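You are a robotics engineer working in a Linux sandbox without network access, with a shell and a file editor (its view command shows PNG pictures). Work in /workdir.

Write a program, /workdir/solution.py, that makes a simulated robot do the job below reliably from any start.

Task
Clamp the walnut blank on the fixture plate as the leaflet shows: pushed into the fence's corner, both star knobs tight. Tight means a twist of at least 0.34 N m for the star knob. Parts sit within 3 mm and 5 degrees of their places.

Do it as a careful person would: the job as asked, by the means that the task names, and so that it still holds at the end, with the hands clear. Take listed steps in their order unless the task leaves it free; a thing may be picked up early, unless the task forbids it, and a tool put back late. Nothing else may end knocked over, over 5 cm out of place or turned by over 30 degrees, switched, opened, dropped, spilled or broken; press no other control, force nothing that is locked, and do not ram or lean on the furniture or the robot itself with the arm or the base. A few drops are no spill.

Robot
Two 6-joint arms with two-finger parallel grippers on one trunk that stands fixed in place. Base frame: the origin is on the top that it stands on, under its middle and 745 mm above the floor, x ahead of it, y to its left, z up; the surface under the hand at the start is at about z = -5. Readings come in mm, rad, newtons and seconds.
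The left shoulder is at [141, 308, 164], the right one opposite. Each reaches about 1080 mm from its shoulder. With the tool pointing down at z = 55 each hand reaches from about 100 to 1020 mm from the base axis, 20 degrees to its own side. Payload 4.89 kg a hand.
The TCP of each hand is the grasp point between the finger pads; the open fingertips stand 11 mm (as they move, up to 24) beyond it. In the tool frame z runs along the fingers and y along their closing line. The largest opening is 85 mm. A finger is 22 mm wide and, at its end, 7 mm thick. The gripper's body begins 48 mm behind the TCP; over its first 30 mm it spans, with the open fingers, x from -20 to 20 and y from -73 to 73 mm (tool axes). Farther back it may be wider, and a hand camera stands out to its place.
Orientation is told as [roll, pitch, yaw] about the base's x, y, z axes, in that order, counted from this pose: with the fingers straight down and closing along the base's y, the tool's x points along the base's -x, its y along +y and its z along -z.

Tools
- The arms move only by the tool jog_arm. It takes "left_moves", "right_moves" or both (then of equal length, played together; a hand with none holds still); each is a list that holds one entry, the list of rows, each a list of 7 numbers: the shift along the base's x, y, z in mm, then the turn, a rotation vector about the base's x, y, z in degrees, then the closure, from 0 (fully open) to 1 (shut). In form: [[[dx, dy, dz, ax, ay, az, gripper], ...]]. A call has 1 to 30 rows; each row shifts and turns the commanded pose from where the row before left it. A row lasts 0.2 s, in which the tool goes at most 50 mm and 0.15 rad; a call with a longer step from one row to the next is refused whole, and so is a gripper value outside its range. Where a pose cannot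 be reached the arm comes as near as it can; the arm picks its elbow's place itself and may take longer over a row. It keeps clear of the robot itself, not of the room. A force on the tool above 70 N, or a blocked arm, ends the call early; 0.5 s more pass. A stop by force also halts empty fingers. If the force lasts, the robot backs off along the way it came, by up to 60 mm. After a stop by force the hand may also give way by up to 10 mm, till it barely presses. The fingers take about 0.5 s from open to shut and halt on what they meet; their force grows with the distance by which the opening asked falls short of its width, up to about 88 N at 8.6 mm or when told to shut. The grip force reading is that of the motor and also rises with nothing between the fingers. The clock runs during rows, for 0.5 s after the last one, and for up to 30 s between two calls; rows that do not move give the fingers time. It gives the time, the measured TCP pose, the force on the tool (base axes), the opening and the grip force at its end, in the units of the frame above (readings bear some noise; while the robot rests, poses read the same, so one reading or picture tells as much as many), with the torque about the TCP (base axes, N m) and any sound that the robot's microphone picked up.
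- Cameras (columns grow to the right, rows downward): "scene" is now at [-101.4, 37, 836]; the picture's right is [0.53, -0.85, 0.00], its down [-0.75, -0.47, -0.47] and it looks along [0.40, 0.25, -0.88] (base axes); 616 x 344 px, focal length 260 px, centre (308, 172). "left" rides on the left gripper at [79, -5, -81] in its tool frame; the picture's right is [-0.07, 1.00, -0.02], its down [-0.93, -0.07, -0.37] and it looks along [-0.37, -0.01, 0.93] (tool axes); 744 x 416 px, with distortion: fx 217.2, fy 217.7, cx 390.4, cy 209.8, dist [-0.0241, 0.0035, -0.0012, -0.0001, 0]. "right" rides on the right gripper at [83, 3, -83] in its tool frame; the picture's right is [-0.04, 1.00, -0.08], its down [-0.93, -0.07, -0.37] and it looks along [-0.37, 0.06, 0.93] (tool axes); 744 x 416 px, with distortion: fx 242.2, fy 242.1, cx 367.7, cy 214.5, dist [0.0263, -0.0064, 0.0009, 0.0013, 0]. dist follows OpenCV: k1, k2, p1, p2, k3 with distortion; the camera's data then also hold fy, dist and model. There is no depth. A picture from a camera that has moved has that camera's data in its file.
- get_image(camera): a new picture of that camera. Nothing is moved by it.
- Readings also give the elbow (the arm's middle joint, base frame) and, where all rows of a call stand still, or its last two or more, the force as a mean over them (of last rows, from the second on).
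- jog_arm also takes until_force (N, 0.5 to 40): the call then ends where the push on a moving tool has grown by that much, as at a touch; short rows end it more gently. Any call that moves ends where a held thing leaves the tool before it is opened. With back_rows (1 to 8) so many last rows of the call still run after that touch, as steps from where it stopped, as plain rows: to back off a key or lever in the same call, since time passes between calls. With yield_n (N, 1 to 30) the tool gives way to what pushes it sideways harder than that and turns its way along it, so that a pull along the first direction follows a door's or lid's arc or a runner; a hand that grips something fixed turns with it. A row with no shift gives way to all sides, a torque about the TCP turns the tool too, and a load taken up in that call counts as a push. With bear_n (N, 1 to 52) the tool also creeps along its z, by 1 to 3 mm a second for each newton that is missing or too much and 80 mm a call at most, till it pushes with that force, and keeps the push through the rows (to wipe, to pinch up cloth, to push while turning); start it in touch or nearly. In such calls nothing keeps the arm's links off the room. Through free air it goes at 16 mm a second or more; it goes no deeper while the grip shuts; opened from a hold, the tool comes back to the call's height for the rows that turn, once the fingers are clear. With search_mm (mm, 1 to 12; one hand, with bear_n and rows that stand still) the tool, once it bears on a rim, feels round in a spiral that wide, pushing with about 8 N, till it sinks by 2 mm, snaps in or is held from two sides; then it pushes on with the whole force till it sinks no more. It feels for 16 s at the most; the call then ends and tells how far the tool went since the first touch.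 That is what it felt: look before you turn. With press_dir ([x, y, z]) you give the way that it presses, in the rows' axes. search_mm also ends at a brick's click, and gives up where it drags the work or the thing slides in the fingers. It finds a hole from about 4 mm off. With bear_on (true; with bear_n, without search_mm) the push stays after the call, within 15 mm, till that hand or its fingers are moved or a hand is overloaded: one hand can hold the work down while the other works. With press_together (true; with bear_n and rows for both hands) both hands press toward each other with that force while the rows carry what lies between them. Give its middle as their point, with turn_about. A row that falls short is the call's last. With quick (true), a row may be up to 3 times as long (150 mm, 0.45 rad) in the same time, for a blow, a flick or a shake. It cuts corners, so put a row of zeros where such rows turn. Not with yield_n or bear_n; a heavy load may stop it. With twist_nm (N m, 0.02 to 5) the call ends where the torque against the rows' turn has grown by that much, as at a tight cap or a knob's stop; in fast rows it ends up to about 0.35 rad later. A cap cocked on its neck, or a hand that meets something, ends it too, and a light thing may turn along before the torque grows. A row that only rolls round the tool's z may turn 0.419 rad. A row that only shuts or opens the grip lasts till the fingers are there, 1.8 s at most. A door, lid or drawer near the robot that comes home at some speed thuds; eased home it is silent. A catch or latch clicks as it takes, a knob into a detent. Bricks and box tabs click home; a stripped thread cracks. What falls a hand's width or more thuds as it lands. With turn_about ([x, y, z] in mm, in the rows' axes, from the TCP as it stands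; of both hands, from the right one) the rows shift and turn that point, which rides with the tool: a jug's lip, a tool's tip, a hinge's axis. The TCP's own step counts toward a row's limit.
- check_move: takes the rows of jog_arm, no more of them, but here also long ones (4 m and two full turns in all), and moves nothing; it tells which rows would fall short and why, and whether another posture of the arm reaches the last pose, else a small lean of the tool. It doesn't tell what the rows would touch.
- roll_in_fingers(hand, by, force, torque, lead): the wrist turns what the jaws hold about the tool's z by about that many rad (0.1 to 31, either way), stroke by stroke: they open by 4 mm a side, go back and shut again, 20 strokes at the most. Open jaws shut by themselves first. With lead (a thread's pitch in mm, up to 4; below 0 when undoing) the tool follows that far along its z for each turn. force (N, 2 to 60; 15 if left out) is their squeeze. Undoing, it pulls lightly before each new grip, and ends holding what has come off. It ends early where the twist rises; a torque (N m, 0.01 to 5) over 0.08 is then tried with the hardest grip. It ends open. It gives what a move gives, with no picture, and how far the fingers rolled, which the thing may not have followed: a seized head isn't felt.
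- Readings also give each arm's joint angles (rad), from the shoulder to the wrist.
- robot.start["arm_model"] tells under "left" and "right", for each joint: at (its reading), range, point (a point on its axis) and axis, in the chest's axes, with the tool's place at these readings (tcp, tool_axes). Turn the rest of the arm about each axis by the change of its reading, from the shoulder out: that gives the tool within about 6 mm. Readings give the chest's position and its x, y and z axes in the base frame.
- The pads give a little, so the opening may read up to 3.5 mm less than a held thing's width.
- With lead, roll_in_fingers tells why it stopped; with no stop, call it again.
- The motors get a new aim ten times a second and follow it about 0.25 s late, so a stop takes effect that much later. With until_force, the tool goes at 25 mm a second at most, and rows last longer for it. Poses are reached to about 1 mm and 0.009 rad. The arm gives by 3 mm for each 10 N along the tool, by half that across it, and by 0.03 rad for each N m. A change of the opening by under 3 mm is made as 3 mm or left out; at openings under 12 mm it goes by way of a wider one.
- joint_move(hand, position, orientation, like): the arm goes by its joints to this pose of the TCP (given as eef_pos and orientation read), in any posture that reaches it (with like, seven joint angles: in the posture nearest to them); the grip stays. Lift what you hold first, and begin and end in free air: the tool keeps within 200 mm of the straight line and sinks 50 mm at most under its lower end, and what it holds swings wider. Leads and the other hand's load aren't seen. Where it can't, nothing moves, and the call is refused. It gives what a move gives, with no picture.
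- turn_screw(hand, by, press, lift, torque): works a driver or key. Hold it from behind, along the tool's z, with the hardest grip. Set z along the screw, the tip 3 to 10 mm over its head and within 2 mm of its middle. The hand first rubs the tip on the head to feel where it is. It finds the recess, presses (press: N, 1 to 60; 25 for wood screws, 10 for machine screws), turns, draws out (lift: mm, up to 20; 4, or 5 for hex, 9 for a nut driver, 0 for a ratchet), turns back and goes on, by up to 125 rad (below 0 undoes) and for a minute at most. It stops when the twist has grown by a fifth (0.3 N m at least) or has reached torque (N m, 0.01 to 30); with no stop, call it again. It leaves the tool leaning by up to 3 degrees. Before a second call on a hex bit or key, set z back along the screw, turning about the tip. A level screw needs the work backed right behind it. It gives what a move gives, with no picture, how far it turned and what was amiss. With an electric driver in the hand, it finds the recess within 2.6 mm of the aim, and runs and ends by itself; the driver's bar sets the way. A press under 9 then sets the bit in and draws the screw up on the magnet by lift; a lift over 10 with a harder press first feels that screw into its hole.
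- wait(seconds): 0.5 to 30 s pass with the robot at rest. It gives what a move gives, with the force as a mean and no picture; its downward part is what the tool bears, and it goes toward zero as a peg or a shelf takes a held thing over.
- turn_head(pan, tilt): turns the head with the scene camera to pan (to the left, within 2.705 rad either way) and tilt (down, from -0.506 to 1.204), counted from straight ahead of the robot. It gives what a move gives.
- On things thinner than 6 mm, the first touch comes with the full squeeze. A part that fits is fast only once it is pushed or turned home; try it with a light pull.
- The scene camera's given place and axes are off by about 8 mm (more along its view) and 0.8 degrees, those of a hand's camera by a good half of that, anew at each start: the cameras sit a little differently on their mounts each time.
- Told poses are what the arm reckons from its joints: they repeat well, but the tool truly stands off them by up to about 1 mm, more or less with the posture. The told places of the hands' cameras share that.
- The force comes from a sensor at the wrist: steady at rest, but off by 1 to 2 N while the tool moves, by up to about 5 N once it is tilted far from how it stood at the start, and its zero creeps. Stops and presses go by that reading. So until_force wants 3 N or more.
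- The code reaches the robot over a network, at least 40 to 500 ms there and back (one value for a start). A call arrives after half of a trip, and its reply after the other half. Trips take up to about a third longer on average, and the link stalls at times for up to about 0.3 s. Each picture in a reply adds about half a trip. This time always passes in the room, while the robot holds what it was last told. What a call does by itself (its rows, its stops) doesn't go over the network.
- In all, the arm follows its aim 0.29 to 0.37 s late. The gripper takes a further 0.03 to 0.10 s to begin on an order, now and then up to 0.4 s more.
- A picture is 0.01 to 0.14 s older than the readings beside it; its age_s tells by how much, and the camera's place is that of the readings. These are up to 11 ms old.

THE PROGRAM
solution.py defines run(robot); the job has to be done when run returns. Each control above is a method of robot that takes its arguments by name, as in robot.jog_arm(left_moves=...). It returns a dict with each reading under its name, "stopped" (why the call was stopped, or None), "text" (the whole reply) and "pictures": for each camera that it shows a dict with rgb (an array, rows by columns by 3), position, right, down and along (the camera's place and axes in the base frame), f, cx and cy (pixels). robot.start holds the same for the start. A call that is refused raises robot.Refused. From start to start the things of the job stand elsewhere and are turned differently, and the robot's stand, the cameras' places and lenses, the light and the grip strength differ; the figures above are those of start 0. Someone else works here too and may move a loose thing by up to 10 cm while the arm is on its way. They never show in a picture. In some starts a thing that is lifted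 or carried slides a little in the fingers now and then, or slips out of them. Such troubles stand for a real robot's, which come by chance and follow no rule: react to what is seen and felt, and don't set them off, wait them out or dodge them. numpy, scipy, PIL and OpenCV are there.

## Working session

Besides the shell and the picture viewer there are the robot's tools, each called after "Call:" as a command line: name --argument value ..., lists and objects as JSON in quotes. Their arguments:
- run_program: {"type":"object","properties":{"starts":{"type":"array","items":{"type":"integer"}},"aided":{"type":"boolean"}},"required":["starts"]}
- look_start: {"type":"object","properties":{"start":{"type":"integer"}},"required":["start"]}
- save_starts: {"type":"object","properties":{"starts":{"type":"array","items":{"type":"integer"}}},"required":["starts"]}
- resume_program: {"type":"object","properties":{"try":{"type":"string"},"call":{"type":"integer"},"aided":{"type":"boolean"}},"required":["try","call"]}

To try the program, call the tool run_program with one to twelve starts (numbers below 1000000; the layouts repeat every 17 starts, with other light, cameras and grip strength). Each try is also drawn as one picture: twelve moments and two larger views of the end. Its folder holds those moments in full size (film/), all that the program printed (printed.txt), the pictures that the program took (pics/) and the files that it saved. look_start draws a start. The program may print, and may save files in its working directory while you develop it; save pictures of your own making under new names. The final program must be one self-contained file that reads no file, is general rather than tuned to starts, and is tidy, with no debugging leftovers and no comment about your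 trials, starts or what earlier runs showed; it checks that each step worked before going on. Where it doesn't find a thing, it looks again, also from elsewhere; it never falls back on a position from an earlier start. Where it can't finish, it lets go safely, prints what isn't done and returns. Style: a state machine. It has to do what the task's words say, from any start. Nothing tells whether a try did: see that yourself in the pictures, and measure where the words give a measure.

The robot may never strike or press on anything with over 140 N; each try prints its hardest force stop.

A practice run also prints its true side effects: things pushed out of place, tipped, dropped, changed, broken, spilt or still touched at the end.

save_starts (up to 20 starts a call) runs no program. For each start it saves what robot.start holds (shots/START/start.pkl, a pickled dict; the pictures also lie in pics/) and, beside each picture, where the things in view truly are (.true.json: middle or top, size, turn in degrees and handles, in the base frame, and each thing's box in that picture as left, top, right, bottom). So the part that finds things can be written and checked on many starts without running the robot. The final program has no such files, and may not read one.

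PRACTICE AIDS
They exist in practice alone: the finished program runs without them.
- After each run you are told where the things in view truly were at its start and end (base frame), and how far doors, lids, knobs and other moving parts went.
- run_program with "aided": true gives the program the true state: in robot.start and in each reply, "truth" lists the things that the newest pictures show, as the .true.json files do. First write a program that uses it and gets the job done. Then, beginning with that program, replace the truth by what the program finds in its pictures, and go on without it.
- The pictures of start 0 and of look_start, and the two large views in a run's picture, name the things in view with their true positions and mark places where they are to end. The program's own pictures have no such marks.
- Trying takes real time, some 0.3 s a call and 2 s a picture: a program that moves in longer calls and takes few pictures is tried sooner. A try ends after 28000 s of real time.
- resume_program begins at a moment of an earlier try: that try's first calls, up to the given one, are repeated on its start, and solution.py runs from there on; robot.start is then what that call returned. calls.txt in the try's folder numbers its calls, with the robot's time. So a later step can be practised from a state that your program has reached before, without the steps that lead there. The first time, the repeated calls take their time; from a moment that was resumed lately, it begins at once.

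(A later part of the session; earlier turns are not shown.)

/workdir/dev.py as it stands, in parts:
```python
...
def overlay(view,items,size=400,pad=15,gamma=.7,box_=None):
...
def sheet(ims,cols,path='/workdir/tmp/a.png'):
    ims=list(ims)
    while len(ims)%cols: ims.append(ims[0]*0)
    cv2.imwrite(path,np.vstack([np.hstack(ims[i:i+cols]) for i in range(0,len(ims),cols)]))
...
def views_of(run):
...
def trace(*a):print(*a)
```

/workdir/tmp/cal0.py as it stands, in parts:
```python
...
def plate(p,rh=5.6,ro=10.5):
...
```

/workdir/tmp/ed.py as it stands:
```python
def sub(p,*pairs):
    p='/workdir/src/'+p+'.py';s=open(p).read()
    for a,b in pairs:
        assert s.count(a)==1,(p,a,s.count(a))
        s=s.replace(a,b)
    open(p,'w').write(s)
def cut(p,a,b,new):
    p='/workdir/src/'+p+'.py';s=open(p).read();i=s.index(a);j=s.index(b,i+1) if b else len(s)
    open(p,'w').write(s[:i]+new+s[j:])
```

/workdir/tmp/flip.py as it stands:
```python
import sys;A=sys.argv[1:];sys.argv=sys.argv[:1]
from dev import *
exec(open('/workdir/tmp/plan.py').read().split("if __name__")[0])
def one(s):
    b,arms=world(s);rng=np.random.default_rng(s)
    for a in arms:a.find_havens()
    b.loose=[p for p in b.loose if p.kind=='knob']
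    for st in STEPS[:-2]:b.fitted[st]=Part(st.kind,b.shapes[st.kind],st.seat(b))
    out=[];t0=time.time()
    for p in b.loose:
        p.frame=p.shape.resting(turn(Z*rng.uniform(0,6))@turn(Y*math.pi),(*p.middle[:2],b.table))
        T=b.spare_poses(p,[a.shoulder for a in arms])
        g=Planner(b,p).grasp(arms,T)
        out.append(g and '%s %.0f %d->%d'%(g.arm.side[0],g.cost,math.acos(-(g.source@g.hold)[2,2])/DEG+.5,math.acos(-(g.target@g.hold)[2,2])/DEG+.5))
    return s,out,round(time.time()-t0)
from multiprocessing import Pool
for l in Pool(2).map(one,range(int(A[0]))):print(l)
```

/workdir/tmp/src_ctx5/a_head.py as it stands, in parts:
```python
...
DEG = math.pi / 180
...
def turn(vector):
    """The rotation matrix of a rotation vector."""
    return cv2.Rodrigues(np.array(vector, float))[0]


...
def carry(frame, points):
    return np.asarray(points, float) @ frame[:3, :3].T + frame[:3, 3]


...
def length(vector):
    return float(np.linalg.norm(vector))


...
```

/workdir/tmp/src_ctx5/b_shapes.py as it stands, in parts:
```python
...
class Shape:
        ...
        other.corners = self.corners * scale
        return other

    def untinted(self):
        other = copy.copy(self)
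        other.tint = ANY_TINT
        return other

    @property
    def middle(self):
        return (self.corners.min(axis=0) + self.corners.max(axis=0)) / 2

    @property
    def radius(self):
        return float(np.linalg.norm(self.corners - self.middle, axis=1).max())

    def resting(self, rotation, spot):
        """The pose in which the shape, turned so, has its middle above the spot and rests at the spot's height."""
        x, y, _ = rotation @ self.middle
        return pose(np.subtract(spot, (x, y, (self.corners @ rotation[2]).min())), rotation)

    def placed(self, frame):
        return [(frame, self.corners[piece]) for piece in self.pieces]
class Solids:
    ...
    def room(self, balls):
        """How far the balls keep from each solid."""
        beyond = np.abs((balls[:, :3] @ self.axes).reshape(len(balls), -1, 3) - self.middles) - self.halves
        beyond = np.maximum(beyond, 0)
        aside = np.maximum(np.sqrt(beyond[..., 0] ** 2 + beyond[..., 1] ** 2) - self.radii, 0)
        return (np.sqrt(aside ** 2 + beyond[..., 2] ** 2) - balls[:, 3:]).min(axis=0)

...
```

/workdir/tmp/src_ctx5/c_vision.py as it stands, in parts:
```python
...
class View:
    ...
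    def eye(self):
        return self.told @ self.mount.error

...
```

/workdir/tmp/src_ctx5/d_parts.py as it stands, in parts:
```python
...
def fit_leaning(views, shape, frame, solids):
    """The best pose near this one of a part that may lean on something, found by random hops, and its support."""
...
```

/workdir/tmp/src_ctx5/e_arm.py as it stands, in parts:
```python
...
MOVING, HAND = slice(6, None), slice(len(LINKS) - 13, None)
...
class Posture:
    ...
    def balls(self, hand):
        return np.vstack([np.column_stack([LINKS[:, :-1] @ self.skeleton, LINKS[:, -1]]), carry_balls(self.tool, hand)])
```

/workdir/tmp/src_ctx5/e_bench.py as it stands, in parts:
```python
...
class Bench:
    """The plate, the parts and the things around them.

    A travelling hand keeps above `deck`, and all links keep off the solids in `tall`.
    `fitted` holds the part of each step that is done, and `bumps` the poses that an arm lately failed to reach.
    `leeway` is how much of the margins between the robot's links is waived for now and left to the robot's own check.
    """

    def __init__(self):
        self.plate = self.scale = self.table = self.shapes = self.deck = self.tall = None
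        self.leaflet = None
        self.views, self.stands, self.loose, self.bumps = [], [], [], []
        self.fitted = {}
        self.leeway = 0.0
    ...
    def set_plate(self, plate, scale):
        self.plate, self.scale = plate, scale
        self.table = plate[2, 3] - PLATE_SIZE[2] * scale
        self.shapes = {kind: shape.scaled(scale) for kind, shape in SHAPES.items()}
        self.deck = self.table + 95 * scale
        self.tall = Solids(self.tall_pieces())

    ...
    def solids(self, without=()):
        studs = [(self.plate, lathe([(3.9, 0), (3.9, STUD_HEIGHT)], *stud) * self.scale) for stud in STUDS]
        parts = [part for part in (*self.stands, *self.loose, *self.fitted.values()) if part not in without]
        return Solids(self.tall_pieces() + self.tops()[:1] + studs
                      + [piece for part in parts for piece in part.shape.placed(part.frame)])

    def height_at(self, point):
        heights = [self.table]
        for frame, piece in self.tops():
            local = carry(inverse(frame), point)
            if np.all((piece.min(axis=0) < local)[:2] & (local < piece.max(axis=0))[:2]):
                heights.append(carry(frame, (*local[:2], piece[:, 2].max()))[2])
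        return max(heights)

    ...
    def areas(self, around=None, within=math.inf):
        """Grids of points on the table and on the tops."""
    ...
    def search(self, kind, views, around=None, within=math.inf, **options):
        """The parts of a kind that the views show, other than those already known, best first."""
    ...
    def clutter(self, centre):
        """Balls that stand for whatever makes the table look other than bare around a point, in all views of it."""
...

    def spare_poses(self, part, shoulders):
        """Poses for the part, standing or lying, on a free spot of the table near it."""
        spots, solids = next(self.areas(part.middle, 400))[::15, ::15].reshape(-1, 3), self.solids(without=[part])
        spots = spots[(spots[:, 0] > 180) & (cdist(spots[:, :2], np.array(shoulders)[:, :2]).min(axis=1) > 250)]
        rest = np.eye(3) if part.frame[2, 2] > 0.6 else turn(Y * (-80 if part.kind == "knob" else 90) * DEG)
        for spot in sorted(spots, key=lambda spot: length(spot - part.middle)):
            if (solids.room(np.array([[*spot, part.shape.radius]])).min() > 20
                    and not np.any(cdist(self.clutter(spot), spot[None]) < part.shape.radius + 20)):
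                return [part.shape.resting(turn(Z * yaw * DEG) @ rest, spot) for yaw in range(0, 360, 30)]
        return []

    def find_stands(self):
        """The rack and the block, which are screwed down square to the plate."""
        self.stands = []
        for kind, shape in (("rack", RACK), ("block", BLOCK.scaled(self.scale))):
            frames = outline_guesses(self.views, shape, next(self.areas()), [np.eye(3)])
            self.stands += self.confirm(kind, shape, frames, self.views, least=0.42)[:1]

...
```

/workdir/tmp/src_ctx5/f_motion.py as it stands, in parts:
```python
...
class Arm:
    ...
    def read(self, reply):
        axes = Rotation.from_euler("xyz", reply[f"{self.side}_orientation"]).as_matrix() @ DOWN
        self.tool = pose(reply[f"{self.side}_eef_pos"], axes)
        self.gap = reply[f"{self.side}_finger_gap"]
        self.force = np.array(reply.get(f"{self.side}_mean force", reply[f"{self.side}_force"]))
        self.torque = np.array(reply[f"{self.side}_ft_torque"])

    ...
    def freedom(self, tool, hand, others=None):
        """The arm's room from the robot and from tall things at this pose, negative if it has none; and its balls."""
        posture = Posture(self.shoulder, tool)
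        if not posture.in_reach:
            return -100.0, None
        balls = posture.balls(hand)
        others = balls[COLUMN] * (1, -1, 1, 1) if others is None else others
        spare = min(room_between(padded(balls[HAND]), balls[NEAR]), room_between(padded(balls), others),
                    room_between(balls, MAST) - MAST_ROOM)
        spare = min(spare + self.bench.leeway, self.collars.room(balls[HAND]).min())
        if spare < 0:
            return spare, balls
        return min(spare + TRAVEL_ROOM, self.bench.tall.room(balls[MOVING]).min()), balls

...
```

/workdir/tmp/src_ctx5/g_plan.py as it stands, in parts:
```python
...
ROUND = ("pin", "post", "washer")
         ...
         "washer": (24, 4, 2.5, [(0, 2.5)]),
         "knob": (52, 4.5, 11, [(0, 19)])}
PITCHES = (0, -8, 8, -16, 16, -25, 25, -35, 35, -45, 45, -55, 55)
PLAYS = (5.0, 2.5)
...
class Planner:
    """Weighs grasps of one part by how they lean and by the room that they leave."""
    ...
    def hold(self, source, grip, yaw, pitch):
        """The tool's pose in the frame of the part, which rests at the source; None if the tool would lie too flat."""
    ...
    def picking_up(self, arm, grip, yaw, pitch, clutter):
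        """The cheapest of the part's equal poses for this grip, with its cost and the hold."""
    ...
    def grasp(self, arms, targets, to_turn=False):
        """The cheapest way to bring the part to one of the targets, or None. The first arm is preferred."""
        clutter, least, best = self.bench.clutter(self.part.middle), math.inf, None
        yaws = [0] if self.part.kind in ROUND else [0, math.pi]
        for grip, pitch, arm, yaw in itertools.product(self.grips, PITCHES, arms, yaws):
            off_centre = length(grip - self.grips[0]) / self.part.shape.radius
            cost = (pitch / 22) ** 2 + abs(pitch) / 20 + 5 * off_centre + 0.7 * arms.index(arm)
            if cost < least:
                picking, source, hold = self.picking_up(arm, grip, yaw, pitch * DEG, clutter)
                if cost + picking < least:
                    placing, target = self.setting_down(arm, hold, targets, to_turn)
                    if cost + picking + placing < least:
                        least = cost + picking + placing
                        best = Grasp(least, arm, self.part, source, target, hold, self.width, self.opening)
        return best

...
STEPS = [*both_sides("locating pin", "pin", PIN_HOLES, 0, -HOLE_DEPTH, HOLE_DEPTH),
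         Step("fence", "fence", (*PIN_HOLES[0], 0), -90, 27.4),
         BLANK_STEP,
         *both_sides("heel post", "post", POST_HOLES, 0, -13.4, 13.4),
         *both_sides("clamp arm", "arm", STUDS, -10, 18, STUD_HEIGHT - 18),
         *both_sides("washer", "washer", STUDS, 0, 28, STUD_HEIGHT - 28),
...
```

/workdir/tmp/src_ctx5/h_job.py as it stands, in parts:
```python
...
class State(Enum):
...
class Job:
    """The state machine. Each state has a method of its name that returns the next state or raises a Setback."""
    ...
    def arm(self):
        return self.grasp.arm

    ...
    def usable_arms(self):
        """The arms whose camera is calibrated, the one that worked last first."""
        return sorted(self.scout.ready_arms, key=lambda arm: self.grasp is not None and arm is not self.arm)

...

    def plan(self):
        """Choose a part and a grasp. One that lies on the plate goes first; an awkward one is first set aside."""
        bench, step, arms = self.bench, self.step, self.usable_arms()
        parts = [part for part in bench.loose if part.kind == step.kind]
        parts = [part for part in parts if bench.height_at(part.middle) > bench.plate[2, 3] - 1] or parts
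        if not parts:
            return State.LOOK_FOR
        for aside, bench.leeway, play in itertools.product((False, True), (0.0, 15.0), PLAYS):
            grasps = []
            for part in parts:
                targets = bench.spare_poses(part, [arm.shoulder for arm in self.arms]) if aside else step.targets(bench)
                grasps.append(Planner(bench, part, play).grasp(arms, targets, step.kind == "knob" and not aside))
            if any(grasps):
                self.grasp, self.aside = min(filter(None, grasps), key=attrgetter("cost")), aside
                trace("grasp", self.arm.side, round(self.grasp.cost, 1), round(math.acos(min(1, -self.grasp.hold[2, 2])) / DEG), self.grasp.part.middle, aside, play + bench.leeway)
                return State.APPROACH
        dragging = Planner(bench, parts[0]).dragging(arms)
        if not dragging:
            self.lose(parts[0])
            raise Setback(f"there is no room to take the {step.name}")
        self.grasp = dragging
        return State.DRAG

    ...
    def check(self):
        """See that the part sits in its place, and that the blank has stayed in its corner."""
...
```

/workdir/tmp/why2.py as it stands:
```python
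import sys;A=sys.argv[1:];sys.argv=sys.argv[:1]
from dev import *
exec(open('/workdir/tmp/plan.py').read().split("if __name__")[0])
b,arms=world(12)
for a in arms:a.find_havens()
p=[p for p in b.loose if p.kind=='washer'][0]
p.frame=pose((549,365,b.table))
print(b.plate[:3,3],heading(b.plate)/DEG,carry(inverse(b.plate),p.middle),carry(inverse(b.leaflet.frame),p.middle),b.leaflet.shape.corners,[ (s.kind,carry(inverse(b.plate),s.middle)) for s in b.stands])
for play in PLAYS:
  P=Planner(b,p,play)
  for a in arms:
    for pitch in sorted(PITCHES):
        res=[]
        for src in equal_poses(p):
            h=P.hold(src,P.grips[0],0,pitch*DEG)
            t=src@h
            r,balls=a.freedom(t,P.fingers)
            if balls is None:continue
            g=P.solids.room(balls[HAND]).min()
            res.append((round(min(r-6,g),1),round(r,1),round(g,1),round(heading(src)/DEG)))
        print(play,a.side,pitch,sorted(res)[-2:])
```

View /workdir/tmp/a.png

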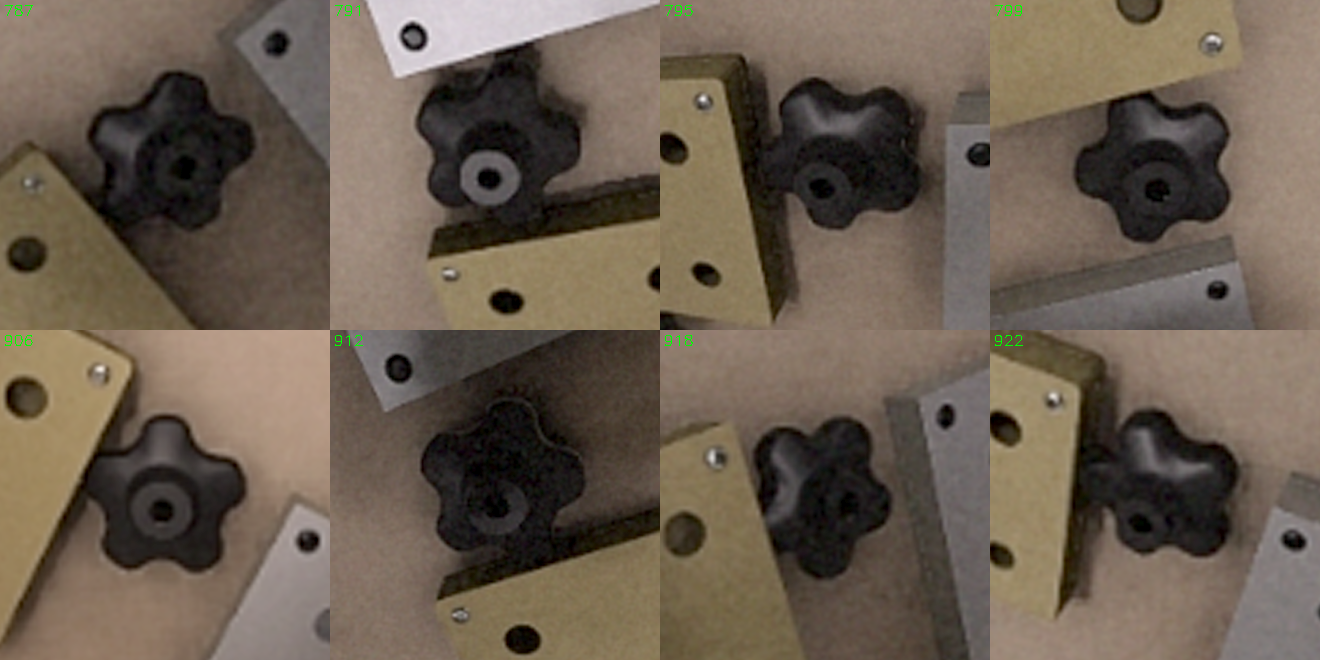

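```bash
cd /workdir && cat > tmp/k42.py <<'E'
from dev import *
V,P,sc,log=views_of('runs/024_start42')
for i in (799,922):
    T=log[i][2].get('truth');T=T['things'] if isinstance(T,dict) else T
    print([t for t in T if 'knob' in t['name'] and abs(t['centre'][0]-262)<20])
b=Bench();b.set_plate(P,sc);b.views=[V[i] for i in sorted(V) if i<=90];b.find_stands()
ims=[]
for ids in ((791,795,799),(912,918,922)):
    vs=[V[i] for i in ids]
    f=b.search('knob',vs,np.array([262,-104,5.]),60,least=.3,may_lean=True)
    p=f[0];print(p.middle,p.support,math.acos(p.frame[2,2])/DEG)
    fr,s=fit_leaning(vs,p.shape,p.frame,b.solids());print(carry(fr,p.shape.middle),s,math.acos(fr[2,2])/DEG,b.table,carry(fr,p.shape.corners)[:,2].min())
    ims+=[overlay(v,[(p.shape,carry(p.frame,p.shape.corners))],330) for v in vs]
sheet(ims,3)
E
./py tmp/k42.py
```

```text
[]
[]
[ 261.52 -100.08    5.1 ] 0.8060109289617486 180.0
[ 261.16 -100.      6.36] 0.8613333333333333 178.44704831884314 -6.756 -6.027802493116305
[ 263.02 -105.51    6.56] 0.7902439024390244 178.0979898248111
[ 263.01 -105.56    6.52] 0.8929663608562691 177.99373493328812 -6.756 -6.059701313017531
```

View /workdir/tmp/a.png

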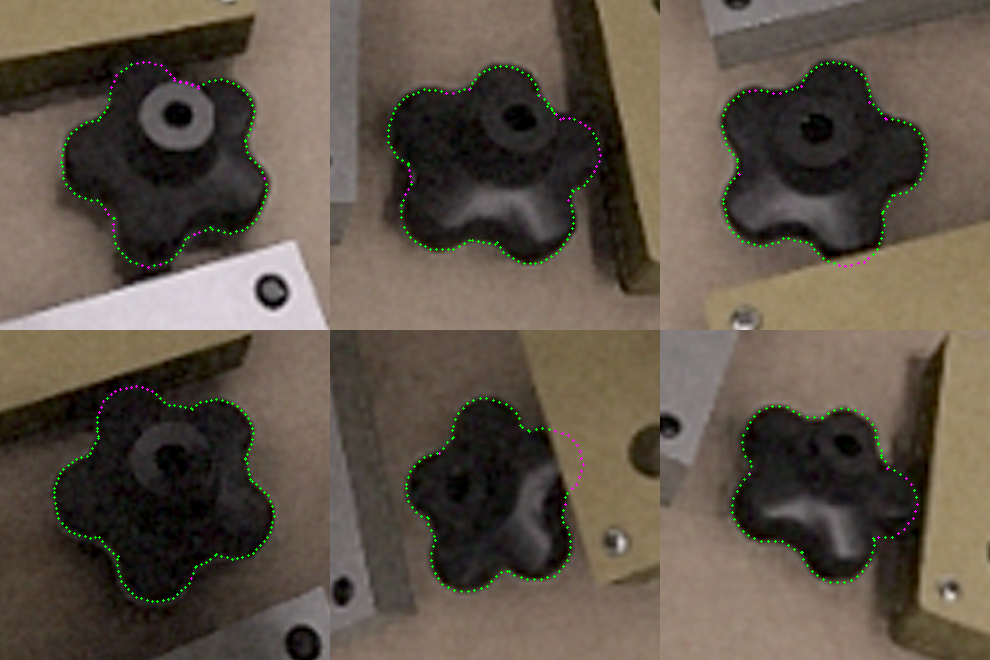

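```bash
cd /workdir && cat > tmp/e1.py <<'E'
exec(open('/workdir/tmp/ed.py').read())
cut('e_bench','    def spare_poses','    def find_stands','''    def spare_spot(self, part, shoulders):
        """A free spot of the table a little way from the part, or None."""
        places, solids = next(self.areas(part.middle, 400))[::15, ::15].reshape(-1, 3), self.solids(without=[part])
        places = places[(places[:, 0] > 180) & (cdist(places[:, :2], np.array(shoulders)[:, :2]).min(axis=1) > 250)]
        for spot in sorted(places, key=lambda spot: abs(length(spot - part.middle) - 50)):
            if (solids.room(np.array([[*spot, part.shape.radius]])).min() > 20
                    and not np.any(cdist(self.clutter(spot), spot[None]) < part.shape.radius + 20)):
                return spot
        return None

''')
sub('e_bench',('''    @property
    def shape_on_plate(self):''','''    @property
    def righted(self):
        """The rotation of the best rest into which one grasp can bring the part."""
        return np.eye(3) if self.frame[2, 2] > 0.6 else turn(Y * (-80 if self.kind == "knob" else 90) * DEG)

    @property
    def shape_on_plate(self):'''),
("`leeway` is how much of the margins between the robot's links is waived for now and left to the robot's own check.","`leeway` is how much of the margins around the robot's links is waived for now, for a part that is hard to get at."))
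sub('f_motion',("self.bench.tall.room(balls[MOVING]).min()), balls","self.bench.tall.room(balls[MOVING]).min() + leeway / 3), balls"),
("        spare = min(spare + self.bench.leeway,","        spare = min(spare + leeway,"),
("        balls = posture.balls(hand)\n","        balls, leeway = posture.balls(hand), self.bench.leeway\n"))
sub('g_plan',('(52, 4.5, 11, [(0, 19)])','(52, 4.5, 11, [(0, 19), (5.5, 19)])'),
('''        yaws = [0] if self.part.kind in ROUND else [0, math.pi]
''','''        yaws = [0] if self.part.kind in ROUND else [0, math.pi]
        overturned = 180 * (self.part.frame[2, 2] < -0.5)
'''),
("self.picking_up(arm, grip, yaw, pitch * DEG, clutter)","self.picking_up(arm, grip, yaw, (overturned + pitch) * DEG, clutter)"))
cut('h_job','    def plan(self):','        dragging = Planner','''    def destinations(self, part):
        """Lists of poses for a part, best first: at its seat, righted on a free spot, and as it lies on that spot."""
        yield self.step.targets(self.bench)
        spot = self.bench.spare_spot(part, [arm.shoulder for arm in self.arms])
        for rest in (part.righted, part.frame[:3, :3]):
            yield [part.shape.resting(turn(Z * yaw * DEG) @ rest, spot) for yaw in range(0, 360, 30) if spot is not None]

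    def plan(self):
        """Choose a part and a grasp. One that lies on the plate goes first; an awkward one is first set aside."""
        bench, step, arms = self.bench, self.step, self.usable_arms()
        parts = [part for part in bench.loose if part.kind == step.kind]
        parts = [part for part in parts if bench.height_at(part.middle) > bench.plate[2, 3] - 1] or parts
        if not parts:
            return State.LOOK_FOR
        for aside, *places in zip((False, True, True), *map(self.destinations, parts)):
            for bench.leeway, play in itertools.product((0.0, 15.0), PLAYS):
                grasps = [Planner(bench, part, play).grasp(arms, targets, step.kind == "knob" and not aside)
                          for part, targets in zip(parts, places)]
                if any(grasps):
                    self.grasp, self.aside = min(filter(None, grasps), key=attrgetter("cost")), aside
                    trace("grasp", self.arm.side, round(self.grasp.cost, 1), round(math.acos(np.clip(-self.grasp.hold[2, 2], -1, 1)) / DEG), self.grasp.part.middle, aside, play + bench.leeway)
                    return State.APPROACH
''')
E
python3 tmp/e1.py && sed -i 's/        T=b.spare_poses(p,\[a.shoulder for a in arms\])/        sp=b.spare_spot(p,[a.shoulder for a in arms]);T=[p.shape.resting(turn(Z*y*DEG)@p.righted,sp) for y in range(0,360,30)]/' tmp/flip.py && ./py tmp/flip.py 17
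```

```text
(0, ['l 4 35->65', 'l 18 35->65'], 1)
(1, ['l 5 35->65', 'l 8 35->65'], 2)
(2, ['l 6 35->65', 'l 11 35->65'], 1)
(3, ['l 7 35->65', 'l 12 55->45'], 2)
(4, ['l 5 35->65', 'l 6 35->65'], 1)
(5, ['l 12 55->45', 'r 5 35->65'], 2)
(6, ['l 6 35->65', 'l 8 35->65'], 1)
(7, ['r 6 35->65', 'r 5 35->65'], 1)
(8, ['r 6 35->65', 'r 6 35->65'], 1)
(9, ['l 7 35->65', 'l 5 35->65'], 1)
(10, ['r 5 35->65', 'r 14 35->65'], 1)
(11, ['r 5 35->65', 'l 6 35->65'], 1)
(12, ['l 8 35->65', 'l 14 35->65'], 1)
(13, ['r 5 35->65', 'l 8 35->65'], 1)
(14, ['l 7 35->65', 'l 5 35->65'], 2)
(15, ['r 9 35->65', 'l 21 35->65'], 2)
(16, [None, 'l 5 35->65'], 2)
```

```bash
cd /workdir && cat > tmp/overturn.py <<'E'


def run(robot):
    job=Job(robot);job.to_fit=list(STEPS[-2:]);plain=Job.destinations;n=[0];aside=Job.set_aside
    def destinations(self,part):
        if n[0]>=2:
            yield from plain(self,part);return
        yield []
        spot=self.bench.spare_spot(part,[a.shoulder for a in self.arms])
        for _ in range(2):yield [part.shape.resting(turn(Z*y*DEG)@turn(Y*-112*DEG),spot) for y in range(0,360,30) if part.upright]
    def set_aside(self):
        try:aside(self)
        except Setback as e:
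            if 'set aside' in str(e):n[0]+=1
            raise
    def run_down(self):
        self.to_run_down.pop(0);return State.CHOOSE
    Job.destinations=destinations;Job.set_aside=set_aside;Job.run_down=run_down
    job.run()
E
./build tmp/overturn.py; sed -i 's/^for play in PLAYS:/b.leeway=15\nfor play in PLAYS:\n  g=Planner(b,p,play).grasp(arms,STEPS[8].targets(b));print(g and g.cost)\nfor x in (553,555,540):\n  p.frame=pose((x,365,b.table));g=Planner(b,p,2.5).grasp(arms,STEPS[8].targets(b));d=Planner(b,p).dragging(arms);print(x,g and g.cost,d and (d.cost,(d.target-d.source)[:3,3]))\nfor play in ():/' tmp/why2.py; ./py tmp/why2.py
```

```text
[373.05 436.55  14.49] -9.750708247516558 [185.5  -40.7  -16.88] [-107.74 -108.78    2.37] [[ -91.14 -198.5     5.97]
 [ -91.14  198.5     5.97]
 [  51.34  198.5   250.74]
 [  51.34 -198.5   250.74]] [('rack', array([155.  ,   0.  , -14.93])), ('block', array([ -48.  , -233.  ,   -9.94]))]
8.759709611443164
8.740741965749644
553 24.209433164600316 None
555 None None
540 7.284185508861144 None
```

Call:
run_program --starts '[42,38,49]' --aided true

```text
start 42: the program ran to its end; ended at 1557 s after 658 calls; force stops 0; side effects: none; picture: runs/025_start42/film.png
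truly, at the start (base frame, mm): corner fence middle [424.0, 353.0, -1.0], turned -87.0 degrees; walnut blank middle [142.0, 239.0, 2.0], turned 36.0 degrees; locating pin middle [406.0, -351.0, 13.0], turned -58.0 degrees; heel post middle [225.0, 34.0, 14.0], turned 41.0 degrees; clamp arm middle [364.0, -304.0, -2.0], turned 138.0 degrees; thick washer middle [502.0, 75.0, 4.0], turned 175.0 degrees; locating pin middle [542.0, -243.0, 13.0], turned -2.0 degrees; heel post middle [139.0, -284.0, 14.0], turned -116.0 degrees; clamp arm middle [86.0, -177.0, -2.0], turned 149.0 degrees; thick washer middle [495.0, -4.0, 4.0], turned 175.0 degrees; star knob middle [207.0, -119.0, 5.0], turned 26.0 degrees; star knob middle [362.0, -210.0, 5.0], turned -38.0 degrees; fixture leaflet middle [643.0, 32.0, 135.0], turned -95.0 degrees
truly, at the end (base frame, mm): corner fence middle [424.0, 353.0, -1.0], turned -87.0 degrees; walnut blank middle [142.0, 239.0, 2.0], turned 36.0 degrees; locating pin middle [406.0, -351.0, 13.0], turned -58.0 degrees; heel post middle [225.0, 34.0, 14.0], turned 41.0 degrees; clamp arm middle [364.0, -304.0, -2.0], turned 138.0 degrees; thick washer middle [502.0, 75.0, 4.0], turned 175.0 degrees; locating pin middle [542.0, -243.0, 13.0], turned -2.0 degrees; heel post middle [139.0, -284.0, 14.0], turned -116.0 degrees; clamp arm middle [86.0, -177.0, -2.0], turned 149.0 degrees; thick washer middle [495.0, -4.0, 4.0], turned 175.0 degrees; star knob middle [191.0, -84.0, 15.0], turned 30.0 degrees; star knob middle [447.0, -147.0, 18.0], turned 150.0 degrees; red gear middle [366.0, -389.0, 8.0], turned 135.0 degrees; short spacer middle [411.0, -515.0, -3.0], turned -149.0 degrees; tall spacer middle [336.0, -479.0, 2.0], turned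 -143.0 degrees; tall spacer middle [353.0, -527.0, 2.0], turned 175.0 degrees
SET_ASIDE: the left star knob had to be set aside
SET_ASIDE: the left star knob had to be set aside
SET_ASIDE: the left star knob had to be set aside
LOOK_FOR: the left star knob isn't found
SET_ASIDE: the left star knob had to be set aside
LOOK_FOR: the left star knob isn't found
LOOK_FOR: the left star knob isn't found
Not done: the left star knob isn't fitted.
Not done: the right star knob isn't fitted.

start 38: the program ran to its end; ended at 1917 s after 1001 calls; force stops 0; side effects: none; picture: runs/025_start38/film.png
truly, at the start (base frame, mm): corner fence middle [445.0, 438.0, -3.0], turned -88.0 degrees; walnut blank middle [359.0, 605.0, 0.0], turned -91.0 degrees; heel post middle [490.0, 70.0, 12.0], turned 136.0 degrees; clamp arm middle [423.0, 10.0, -4.0], turned -167.0 degrees; thick washer middle [471.0, 269.0, 2.0], turned 176.0 degrees; locating pin middle [150.0, -75.0, 11.0], turned 78.0 degrees; heel post middle [203.0, 95.0, 12.0], turned 125.0 degrees; clamp arm middle [472.0, -54.0, -4.0], turned -28.0 degrees; thick washer middle [466.0, 189.0, 2.0], turned 176.0 degrees; star knob middle [137.0, 184.0, 3.0], turned 141.0 degrees; star knob middle [330.0, 60.0, 3.0], turned 1.0 degrees; red gear middle [312.0, -170.0, 8.0], turned -141.0 degrees; fixture leaflet middle [639.0, 263.0, 130.0], turned -95.0 degrees; short spacer middle [398.0, -250.0, -4.0], turned 119.0 degrees; tall spacer middle [336.0, -284.0, 2.0], turned 176.0 degrees; short spacer middle [391.0, -336.0, -4.0], turned 171.0 degrees
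truly, at the end (base frame, mm): corner fence middle [445.0, 438.0, -3.0], turned -88.0 degrees; walnut blank middle [359.0, 605.0, 0.0], turned -91.0 degrees; heel post middle [490.0, 70.0, 12.0], turned 136.0 degrees; clamp arm middle [423.0, 10.0, -4.0], turned -167.0 degrees; thick washer middle [471.0, 269.0, 2.0], turned 176.0 degrees; locating pin middle [150.0, -75.0, 11.0], turned 78.0 degrees; heel post middle [203.0, 95.0, 12.0], turned 125.0 degrees; clamp arm middle [472.0, -54.0, -4.0], turned -28.0 degrees; thick washer middle [466.0, 189.0, 2.0], turned 176.0 degrees; star knob middle [301.0, 298.0, 58.0], turned 33.0 degrees; star knob middle [293.0, 186.0, 59.0], turned 18.0 degrees; yellow gear middle [198.0, -267.0, 7.0], turned -170.0 degrees; red gear middle [315.0, -170.0, 8.0], turned -143.0 degrees; tall spacer middle [336.0, -284.0, 2.0], turned 176.0 degrees; green gear middle [258.0, -363.0, 8.0], turned -110.0 degrees; tall spacer middle [332.0, -335.0, 2.0], turned 176.0 degrees
SET_ASIDE: the left star knob had to be set aside
SET_ASIDE: the left star knob had to be set aside
SET_ASIDE: the left star knob had to be set aside
LOOK_FOR: the left star knob isn't found
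SET_ASIDE: the left star knob had to be set aside
START_THREAD: the thread of the left star knob doesn't catch
START_THREAD: the thread of the right star knob doesn't catch
START_THREAD: the thread of the right star knob doesn't catch
START_THREAD: the thread of the right star knob doesn't catch
SET_ASIDE: the right star knob had to be set aside
LOOK_FOR: the right star knob isn't found
START_THREAD: the thread of the right star knob doesn't catch
START_THREAD: the thread of the right star knob doesn't catch

start 49: the program ran to its end; ended at 1519 s after 738 calls; force stops 0; side effects: none; picture: runs/025_start49/film.png
truly, at the start (base frame, mm): corner fence middle [208.0, 438.0, -3.0], turned -53.0 degrees; walnut blank middle [-11.0, 248.0, 0.0], turned -46.0 degrees; locating pin middle [274.0, 334.0, 12.0], turned 53.0 degrees; heel post middle [281.0, 41.0, 13.0], turned -13.0 degrees; clamp arm middle [360.0, 63.0, -4.0], turned -86.0 degrees; thick washer middle [332.0, 251.0, 2.0], turned -176.0 degrees; locating pin middle [162.0, 44.0, 12.0], turned -10.0 degrees; heel post middle [235.0, -17.0, 2.0], turned 94.0 degrees; clamp arm middle [345.0, -54.0, -4.0], turned -79.0 degrees; thick washer middle [339.0, 172.0, 2.0], turned -176.0 degrees; star knob middle [-30.0, 123.0, 3.0], turned 170.0 degrees; star knob middle [122.0, -157.0, 3.0], turned -171.0 degrees; fixture leaflet middle [465.0, 323.0, 115.0], turned -80.0 degrees; red gear middle [262.0, -199.0, 8.0], turned 161.0 degrees
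truly, at the end (base frame, mm): corner fence middle [208.0, 438.0, -3.0], turned -53.0 degrees; walnut blank middle [-11.0, 248.0, 0.0], turned -46.0 degrees; locating pin middle [274.0, 334.0, 12.0], turned 53.0 degrees; heel post middle [281.0, 41.0, 13.0], turned -13.0 degrees; clamp arm middle [360.0, 63.0, -4.0], turned -86.0 degrees; thick washer middle [332.0, 251.0, 2.0], turned -176.0 degrees; locating pin middle [162.0, 44.0, 12.0], turned -10.0 degrees; heel post middle [235.0, -17.0, 2.0], turned 94.0 degrees; clamp arm middle [345.0, -54.0, -4.0], turned -79.0 degrees; thick washer middle [339.0, 172.0, 2.0], turned -176.0 degrees; star knob middle [305.0, -134.0, 13.0], turned -180.0 degrees; star knob middle [157.0, 255.0, 62.0], turned -108.0 degrees; red gear middle [259.0, -200.0, 8.0], turned 161.0 degrees; yellow gear middle [147.0, -260.0, 8.0], turned -168.0 degrees; tall spacer middle [258.0, -322.0, 2.0], turned -158.0 degrees; tall spacer middle [294.0, -355.0, 2.0], turned -170.0 degrees
SET_ASIDE: the left star knob had to be set aside
SET_ASIDE: the left star knob had to be set aside
SET_ASIDE: the left star knob had to be set aside
SET_ASIDE: the right star knob had to be set aside
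LOOK_FOR: the right star knob isn't found
LOOK_FOR: the right star knob isn't found
LOOK_FOR: the right star knob isn't found
LOOK_FOR: the right star knob isn't found
Not done: the right star knob isn't fitted.
```

```bash
cd /workdir; for s in 42 38 49; do echo == $s; grep -E "grasp|examine.* [0-9.]+ [0-9]+$|SETBACK|closed|pull|lower|slid|SEARCHED|sight" runs/025_start$s/trace.txt | cut -c1-130; done
```

```text
== 42
[90] grasp right 7.7 45 [ 362.72 -207.98    5.16] True 5.0
[97] sight knob 0.82 [ 0.81 -0.6   0.    0.    0.    1.2 ]
[100] sight knob 0.72 [ 0.55 -1.07  0.    0.    0.   -4.84]
[103] closed -0.18 [ 0.03 -0.22 -0.07  0.   -0.42  0.01] [0.77 1.61 0.39]
[110] slid 0.62 [ 0.7   0.27  0.    0.    0.   -0.2 ]
[115] SETBACK the left star knob had to be set aside
[134] examine knob [ 390.15 -139.12    5.16] 3 [ 390.89 -137.68    5.16] 0.75 180
[134] grasp right 8.4 45 [ 207.36 -121.78    5.16] True 5.0
[140] sight knob 0.88 [-0.68  0.65  0.    0.    0.   -0.41]
[143] sight knob 0.73 [-0.46  0.19  0.    0.    0.   -1.25]
[145] closed -0.18 [-0.6  -0.38  0.33 -0.34  0.15 -0.23] [-0.04 -1.06  0.73]
[151] slid 0.73 [ 0.22 -0.08  1.79  0.    0.   -0.22]
[156] SETBACK the left star knob had to be set aside
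[177] examine knob [210.62 -43.19   5.16] 3 [208.11 -42.84   5.16] 0.80 180
[177] grasp right 5.0 145 [208.11 -42.84   5.16] True 5.0
[183] sight knob 0.84 [ 0.   -0.27  0.   -0.    0.   -0.08]
[186] sight knob 0.57 [-0.56  0.58  0.    0.   -0.    0.41]
[189] closed -0.18 [-0.45  0.15  0.7   0.09 -0.04 -0.11] [0.95 0.24 1.73]
[197] slid 0.68 [ 0.4   0.08  0.    0.    0.   -0.02]
[202] SETBACK the left star knob had to be set aside
[346] SETBACK the left star knob isn't found
[347] grasp right 5.3 145 [ 390.89 -137.68    5.16] True 5.0
[353] sight knob 0.88 [-0.34 -0.13  0.    0.   -0.   -0.49]
[356] sight knob 0.69 [-0.13 -0.43  0.   -0.    0.    0.92]
[357] closed -0.18 [ 0.08  0.1   0.6   0.   -0.09 -0.9 ] [0.61 0.4  3.55]
[363] slid 0.8 [-0.    0.28 -2.87  0.    0.    0.03]
[368] SETBACK the left star knob had to be set aside
[509] SETBACK the left star knob isn't found
[657] SETBACK the left star knob isn't found
== 38
[89] grasp left 6.8 45 [139.46 182.83   3.38] True 5.0
[96] sight knob 0.91 [ 0.01  0.19  0.    0.    0.   -0.24]
[99] sight knob 0.64 [ 0.6  -0.97  0.    0.    0.   -2.02]
[100] closed -0.07 [-0.35  0.44 -0.25  0.07  0.1   2.19] [-1.39 -0.46 -1.22]
[108] slid 0.72 [ 0.02  0.16  0.    0.    0.   -0.07]
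[113] SETBACK the left star knob had to be set aside
[136] examine knob [ 209.73 -117.04    3.38] 3 [ 210.54 -116.11    4.65] 0.70 178
[136] grasp left 7.4 45 [328.93  61.59   3.38] True 5.0
[140] sight knob 0.75 [-0.11 -0.13  0.    0.    0.    0.09]
[143] sight knob 0.61 [ 0.28  0.26  0.    0.    0.   -1.59]
[144] closed -0.07 [ 0.01  0.04 -0.35  0.08 -0.19  1.43] [-1.63  1.06 -1.23]
[150] slid 0.68 [-0.22  0.15  0.    0.    0.    0.12]
[155] SETBACK the left star knob had to be set aside
[175] examine knob [340.21 -44.9    3.38] 3 [340.97 -47.04   3.38] 0.77 180
[175] grasp left 4.7 145 [ 210.54 -116.11    4.65] True 5.0
[181] sight knob 0.89 [ 0.42  0.21  0.   -0.   -0.    0.05]
[184] sight knob 0.84 [ 0.29  0.13  0.    0.    0.   -0.17]
[185] closed -0.07 [ 0.12  0.19  1.01 -0.12 -0.13  0.17] [-1.17  0.68  0.84]
[193] slid 0.81 [ 0.35 -0.03  0.    0.    0.    0.18]
[198] SETBACK the left star knob had to be set aside
[344] SETBACK the left star knob isn't found
[345] grasp left 4.5 145 [340.97 -47.04   3.38] True 5.0
[353] sight knob 0.8 [ 0.76 -0.23  0.    0.    0.   -0.68]
[356] sight knob 0.69 [ 0.77  0.36  0.   -0.   -0.    1.39]
[357] closed -0.07 [-0.49 -0.38  0.82  0.02 -0.06 -1.33] [ 0.64 -0.36  3.97]
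[365] slid 0.74 [ 0.1   0.16  0.    0.    0.   -0.04]
[370] SETBACK the left star knob had to be set aside
[486] examine knob [ 236.09 -132.71    3.38] 3 [ 228.02 -144.83   15.88] 0.68 90
[486] grasp right 7.1 35 [ 228.02 -144.83   15.88] False 5.0
[494] sight knob 0.58 [-0.46  0.21  0.    0.    0.    0.24]
[497] sight knob 0.72 [-0.05  0.14  0.    0.   -0.    0.04]
[498] closed -0.07 [ 0.15  0.06 -0.4   0.15 -0.21 -0.14] [-1.63  0.44  2.66]
[506] slid 0.6 [-0.4   0.01  0.    0.    0.    0.02]
[509] slid 0.75 [-0.13 -0.11 -0.62  0.   -5.32  0.1 ]
[511] lower [ 0.25 -0.15  2.31  0.01  0.22 -0.16] [ 0.3  0.6 -0.3]
[515] pull False 252 5.593004787641178 [-1.4  0.5  1.2]
[515] SETBACK the thread of the left star knob doesn't catch
[522] slid 0.83 [ 0.03 -0.01  1.12  0.    3.4  -0.05]
[525] slid 0.69 [-0.21  0.07  0.    0.    0.   -0.12]
[527] lower [ 0.39  0.04 -0.52  0.1   0.18 -0.02] [-0.1  1.3 -0.5]
[531] pull True 252 -1.36755001983623 [-1.8  2.2  2. ]
[597] examine knob [394.32 -90.62   3.38] 3 [391.12 -95.46  13.16] 0.63 89
[597] grasp right 6.7 35 [391.12 -95.46  13.16] False 5.0
[601] sight knob 0.56 [-0.19 -0.27  0.   -0.    0.   -0.41]
[604] sight knob 0.73 [ 0.08 -0.02  0.    0.   -0.    0.2 ]
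[605] closed -0.07 [ 0.35 -0.    0.38  0.03  0.15  0.06] [-1.22  0.54  1.25]
[613] slid 0.87 [-0.54 -0.19  0.    0.    0.    0.1 ]
[616] slid 0.66 [ 0.57  0.09 -0.16  0.   -5.8  -0.09]
[618] lower [-0.01  0.56  2.26  0.14  0.08 -0.1 ] [ 0.7  1.  -0.4]
[622] pull False 252 5.808149044562697 [-0.9  0.6  0.9]
[622] SETBACK the thread of the right star knob doesn't catch
[629] slid 0.6 [-0.22  0.02  0.    0.    0.   -0.09]
[632] slid 0.54 [ 0.41 -0.04  0.    0.    0.   -0.05]
[634] lower [ 0.07 -0.24  2.19 -0.05  0.1  -0.06] [0.7 0.8 0. ]
[638] pull False 252 5.618291760899709 [-0.6  0.1  1.1]
[638] SETBACK the thread of the right star knob doesn't catch
[645] slid 0.58 [-0.17  0.09  0.    0.    0.   -0.07]
[648] slid 0.55 [ 0.15 -0.16  0.    0.    0.    0.01]
[650] lower [ 0.25  0.87  2.1  -0.09  0.18 -0.27] [ 0.3  1.1 -0.5]
[654] pull False 252 5.7261799562880356 [-0.6  0.2  0.8]
[654] SETBACK the thread of the right star knob doesn't catch
[660] slid 0.87 [-0.71  0.02  0.89  0.    3.14  0.04]
[665] SETBACK the right star knob had to be set aside
[816] SETBACK the right star knob isn't found
[925] examine knob [396.93 -85.2    3.38] 3 [391.52 -95.69  13.59] 0.58 89
[925] grasp right 5.8 35 [391.52 -95.69  13.59] False 5.0
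[933] sight knob 0.55 [-1.07  0.07  0.   -0.   -0.   -0.  ]
[936] sight knob 0.76 [ 0.46 -0.2   0.   -0.    0.    0.6 ]
[937] closed -0.07 [-0.14  0.8   0.21 -0.14 -0.12 -0.74] [-1.34  0.67  0.93]
[945] slid 0.92 [-0.18  0.31  0.    0.    0.    0.15]
[948] slid 0.6 [ 0.4  -0.25  0.    0.    0.   -0.06]
[950] lower [ 0.13 -0.33  0.36  0.24 -0.04 -0.12] [ 0.9  0.9 -0.4]
[954] pull False 252 3.8822606423314454 [-1.3  0.3  0.6]
[954] SETBACK the thread of the right star knob doesn't catch
[961] slid 0.73 [-0.16 -0.09  0.    0.    0.    0.02]
[964] slid 0.7 [-0.15  0.03  0.    0.    0.    0.04]
[966] lower [ 0.05  0.17  0.78 -0.06 -0.04  0.28] [ 0.2  0.7 -1.1]
[970] pull False 252 4.160162555584677 [-1.6  0.4  0.9]
[970] SETBACK the thread of the right star knob doesn't catch
[977] slid 0.78 [-0.18  0.01  0.    0.    0.    0.04]
[980] slid 0.76 [0.6  0.16 0.   0.   0.   0.04]
[982] lower [ 0.39  0.22  1.03 -0.08  0.27  0.01] [ 0.1  0.9 -0.7]
[986] pull True 252 0.1215656739914408 [-0.5  5.8 -0.4]
== 49
[108] grasp left 7.4 45 [-27.47 123.37   3.46] True 5.0
[115] sight knob 0.87 [-0.48  0.3   0.    0.    0.   -0.02]
[118] sight knob 0.6 [0.46 0.12 0.   0.   0.   0.89]
[120] closed -0.18 [-0.02  0.17 -0.38 -0.3  -0.1  -0.25] [3.78 0.1  0.17]
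[127] slid 0.6 [0.07 0.14 0.   0.   0.   0.05]
[132] SETBACK the left star knob had to be set aside
[151] examine knob [ 226.2  -133.79    3.46] 3 [ 225.76 -134.46    3.46] 0.77 180
[151] grasp left 9.8 45 [ 122.2  -155.86    3.46] True 5.0
[157] sight knob 0.84 [-0.62  0.1   0.    0.    0.   -0.62]
[161] sight knob 0.6 [ 0.06  0.02  0.    0.    0.   -1.58]
[164] closed -0.18 [ 0.33 -0.91 -0.28  0.2   0.05  0.08] [3.53 0.2  0.95]
[170] slid 0.78 [ 0.58 -0.16  0.    0.    0.   -0.17]
[175] SETBACK the left star knob had to be set aside
[195] examine knob [ 302.7  -129.01    3.46] 3 [ 301.13 -125.88    3.46] 0.79 180
[195] grasp left 5.0 145 [ 301.13 -125.88    3.46] True 5.0
[201] sight knob 0.84 [ 0.38 -0.09  0.   -0.    0.   -0.47]
[204] sight knob 0.71 [0.19 0.31 0.   0.   0.   0.62]
[206] closed 0.32 [-0.61 -0.32  0.85 -0.03  0.1  -0.13] [ 3.38 -0.03  1.05]
[212] slid 0.79 [ 0.05 -0.1   0.    0.    0.   -0.04]
[217] SETBACK the left star knob had to be set aside
[238] examine knob [ 359.92 -145.81    7.33] 3 [ 357.6  -147.31   13.76] 0.66 90
[238] grasp right 7.3 35 [ 357.6  -147.31   13.76] False 5.0
[244] sight knob 0.65 [-0.12 -0.56  0.   -0.    0.   -0.29]
[247] sight knob 0.78 [ 0.06  0.11  0.    0.   -0.    0.49]
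[248] closed -0.18 [ 0.41 -0.03 -0.58 -0.03  0.17 -0.23] [-2.48 -0.54  1.36]
[256] slid 0.68 [-1.88  0.21  2.14  0.   -2.35  0.13]
[259] slid 0.78 [ 0.09 -0.35  0.    0.    0.    0.02]
[261] lower [-0.11  0.41  0.15  0.07  0.19 -0.24] [-2.5 -1.5  6.5]
[264] pull True 216 -1.497241372460266 [0.2 0.4 3.3]
[269] grasp right 4.7 145 [ 225.76 -134.46    3.46] True 5.0
[274] sight knob 0.84 [ 0.27  0.36  0.    0.    0.   -0.59]
[277] sight knob 0.65 [ 0.34 -0.51  0.   -0.    0.   -0.29]
[279] closed 0.32 [ 0.85 -0.45  0.65  0.13  0.1   0.01] [-1.67  0.14  1.41]
[285] slid 0.72 [ 0.04 -0.3   0.    0.    0.   -0.06]
[290] SETBACK the right star knob had to be set aside
[422] SETBACK the right star knob isn't found
[553] SETBACK the right star knob isn't found
[645] SETBACK the right star knob isn't found
[733] SETBACK the right star knob isn't found
```

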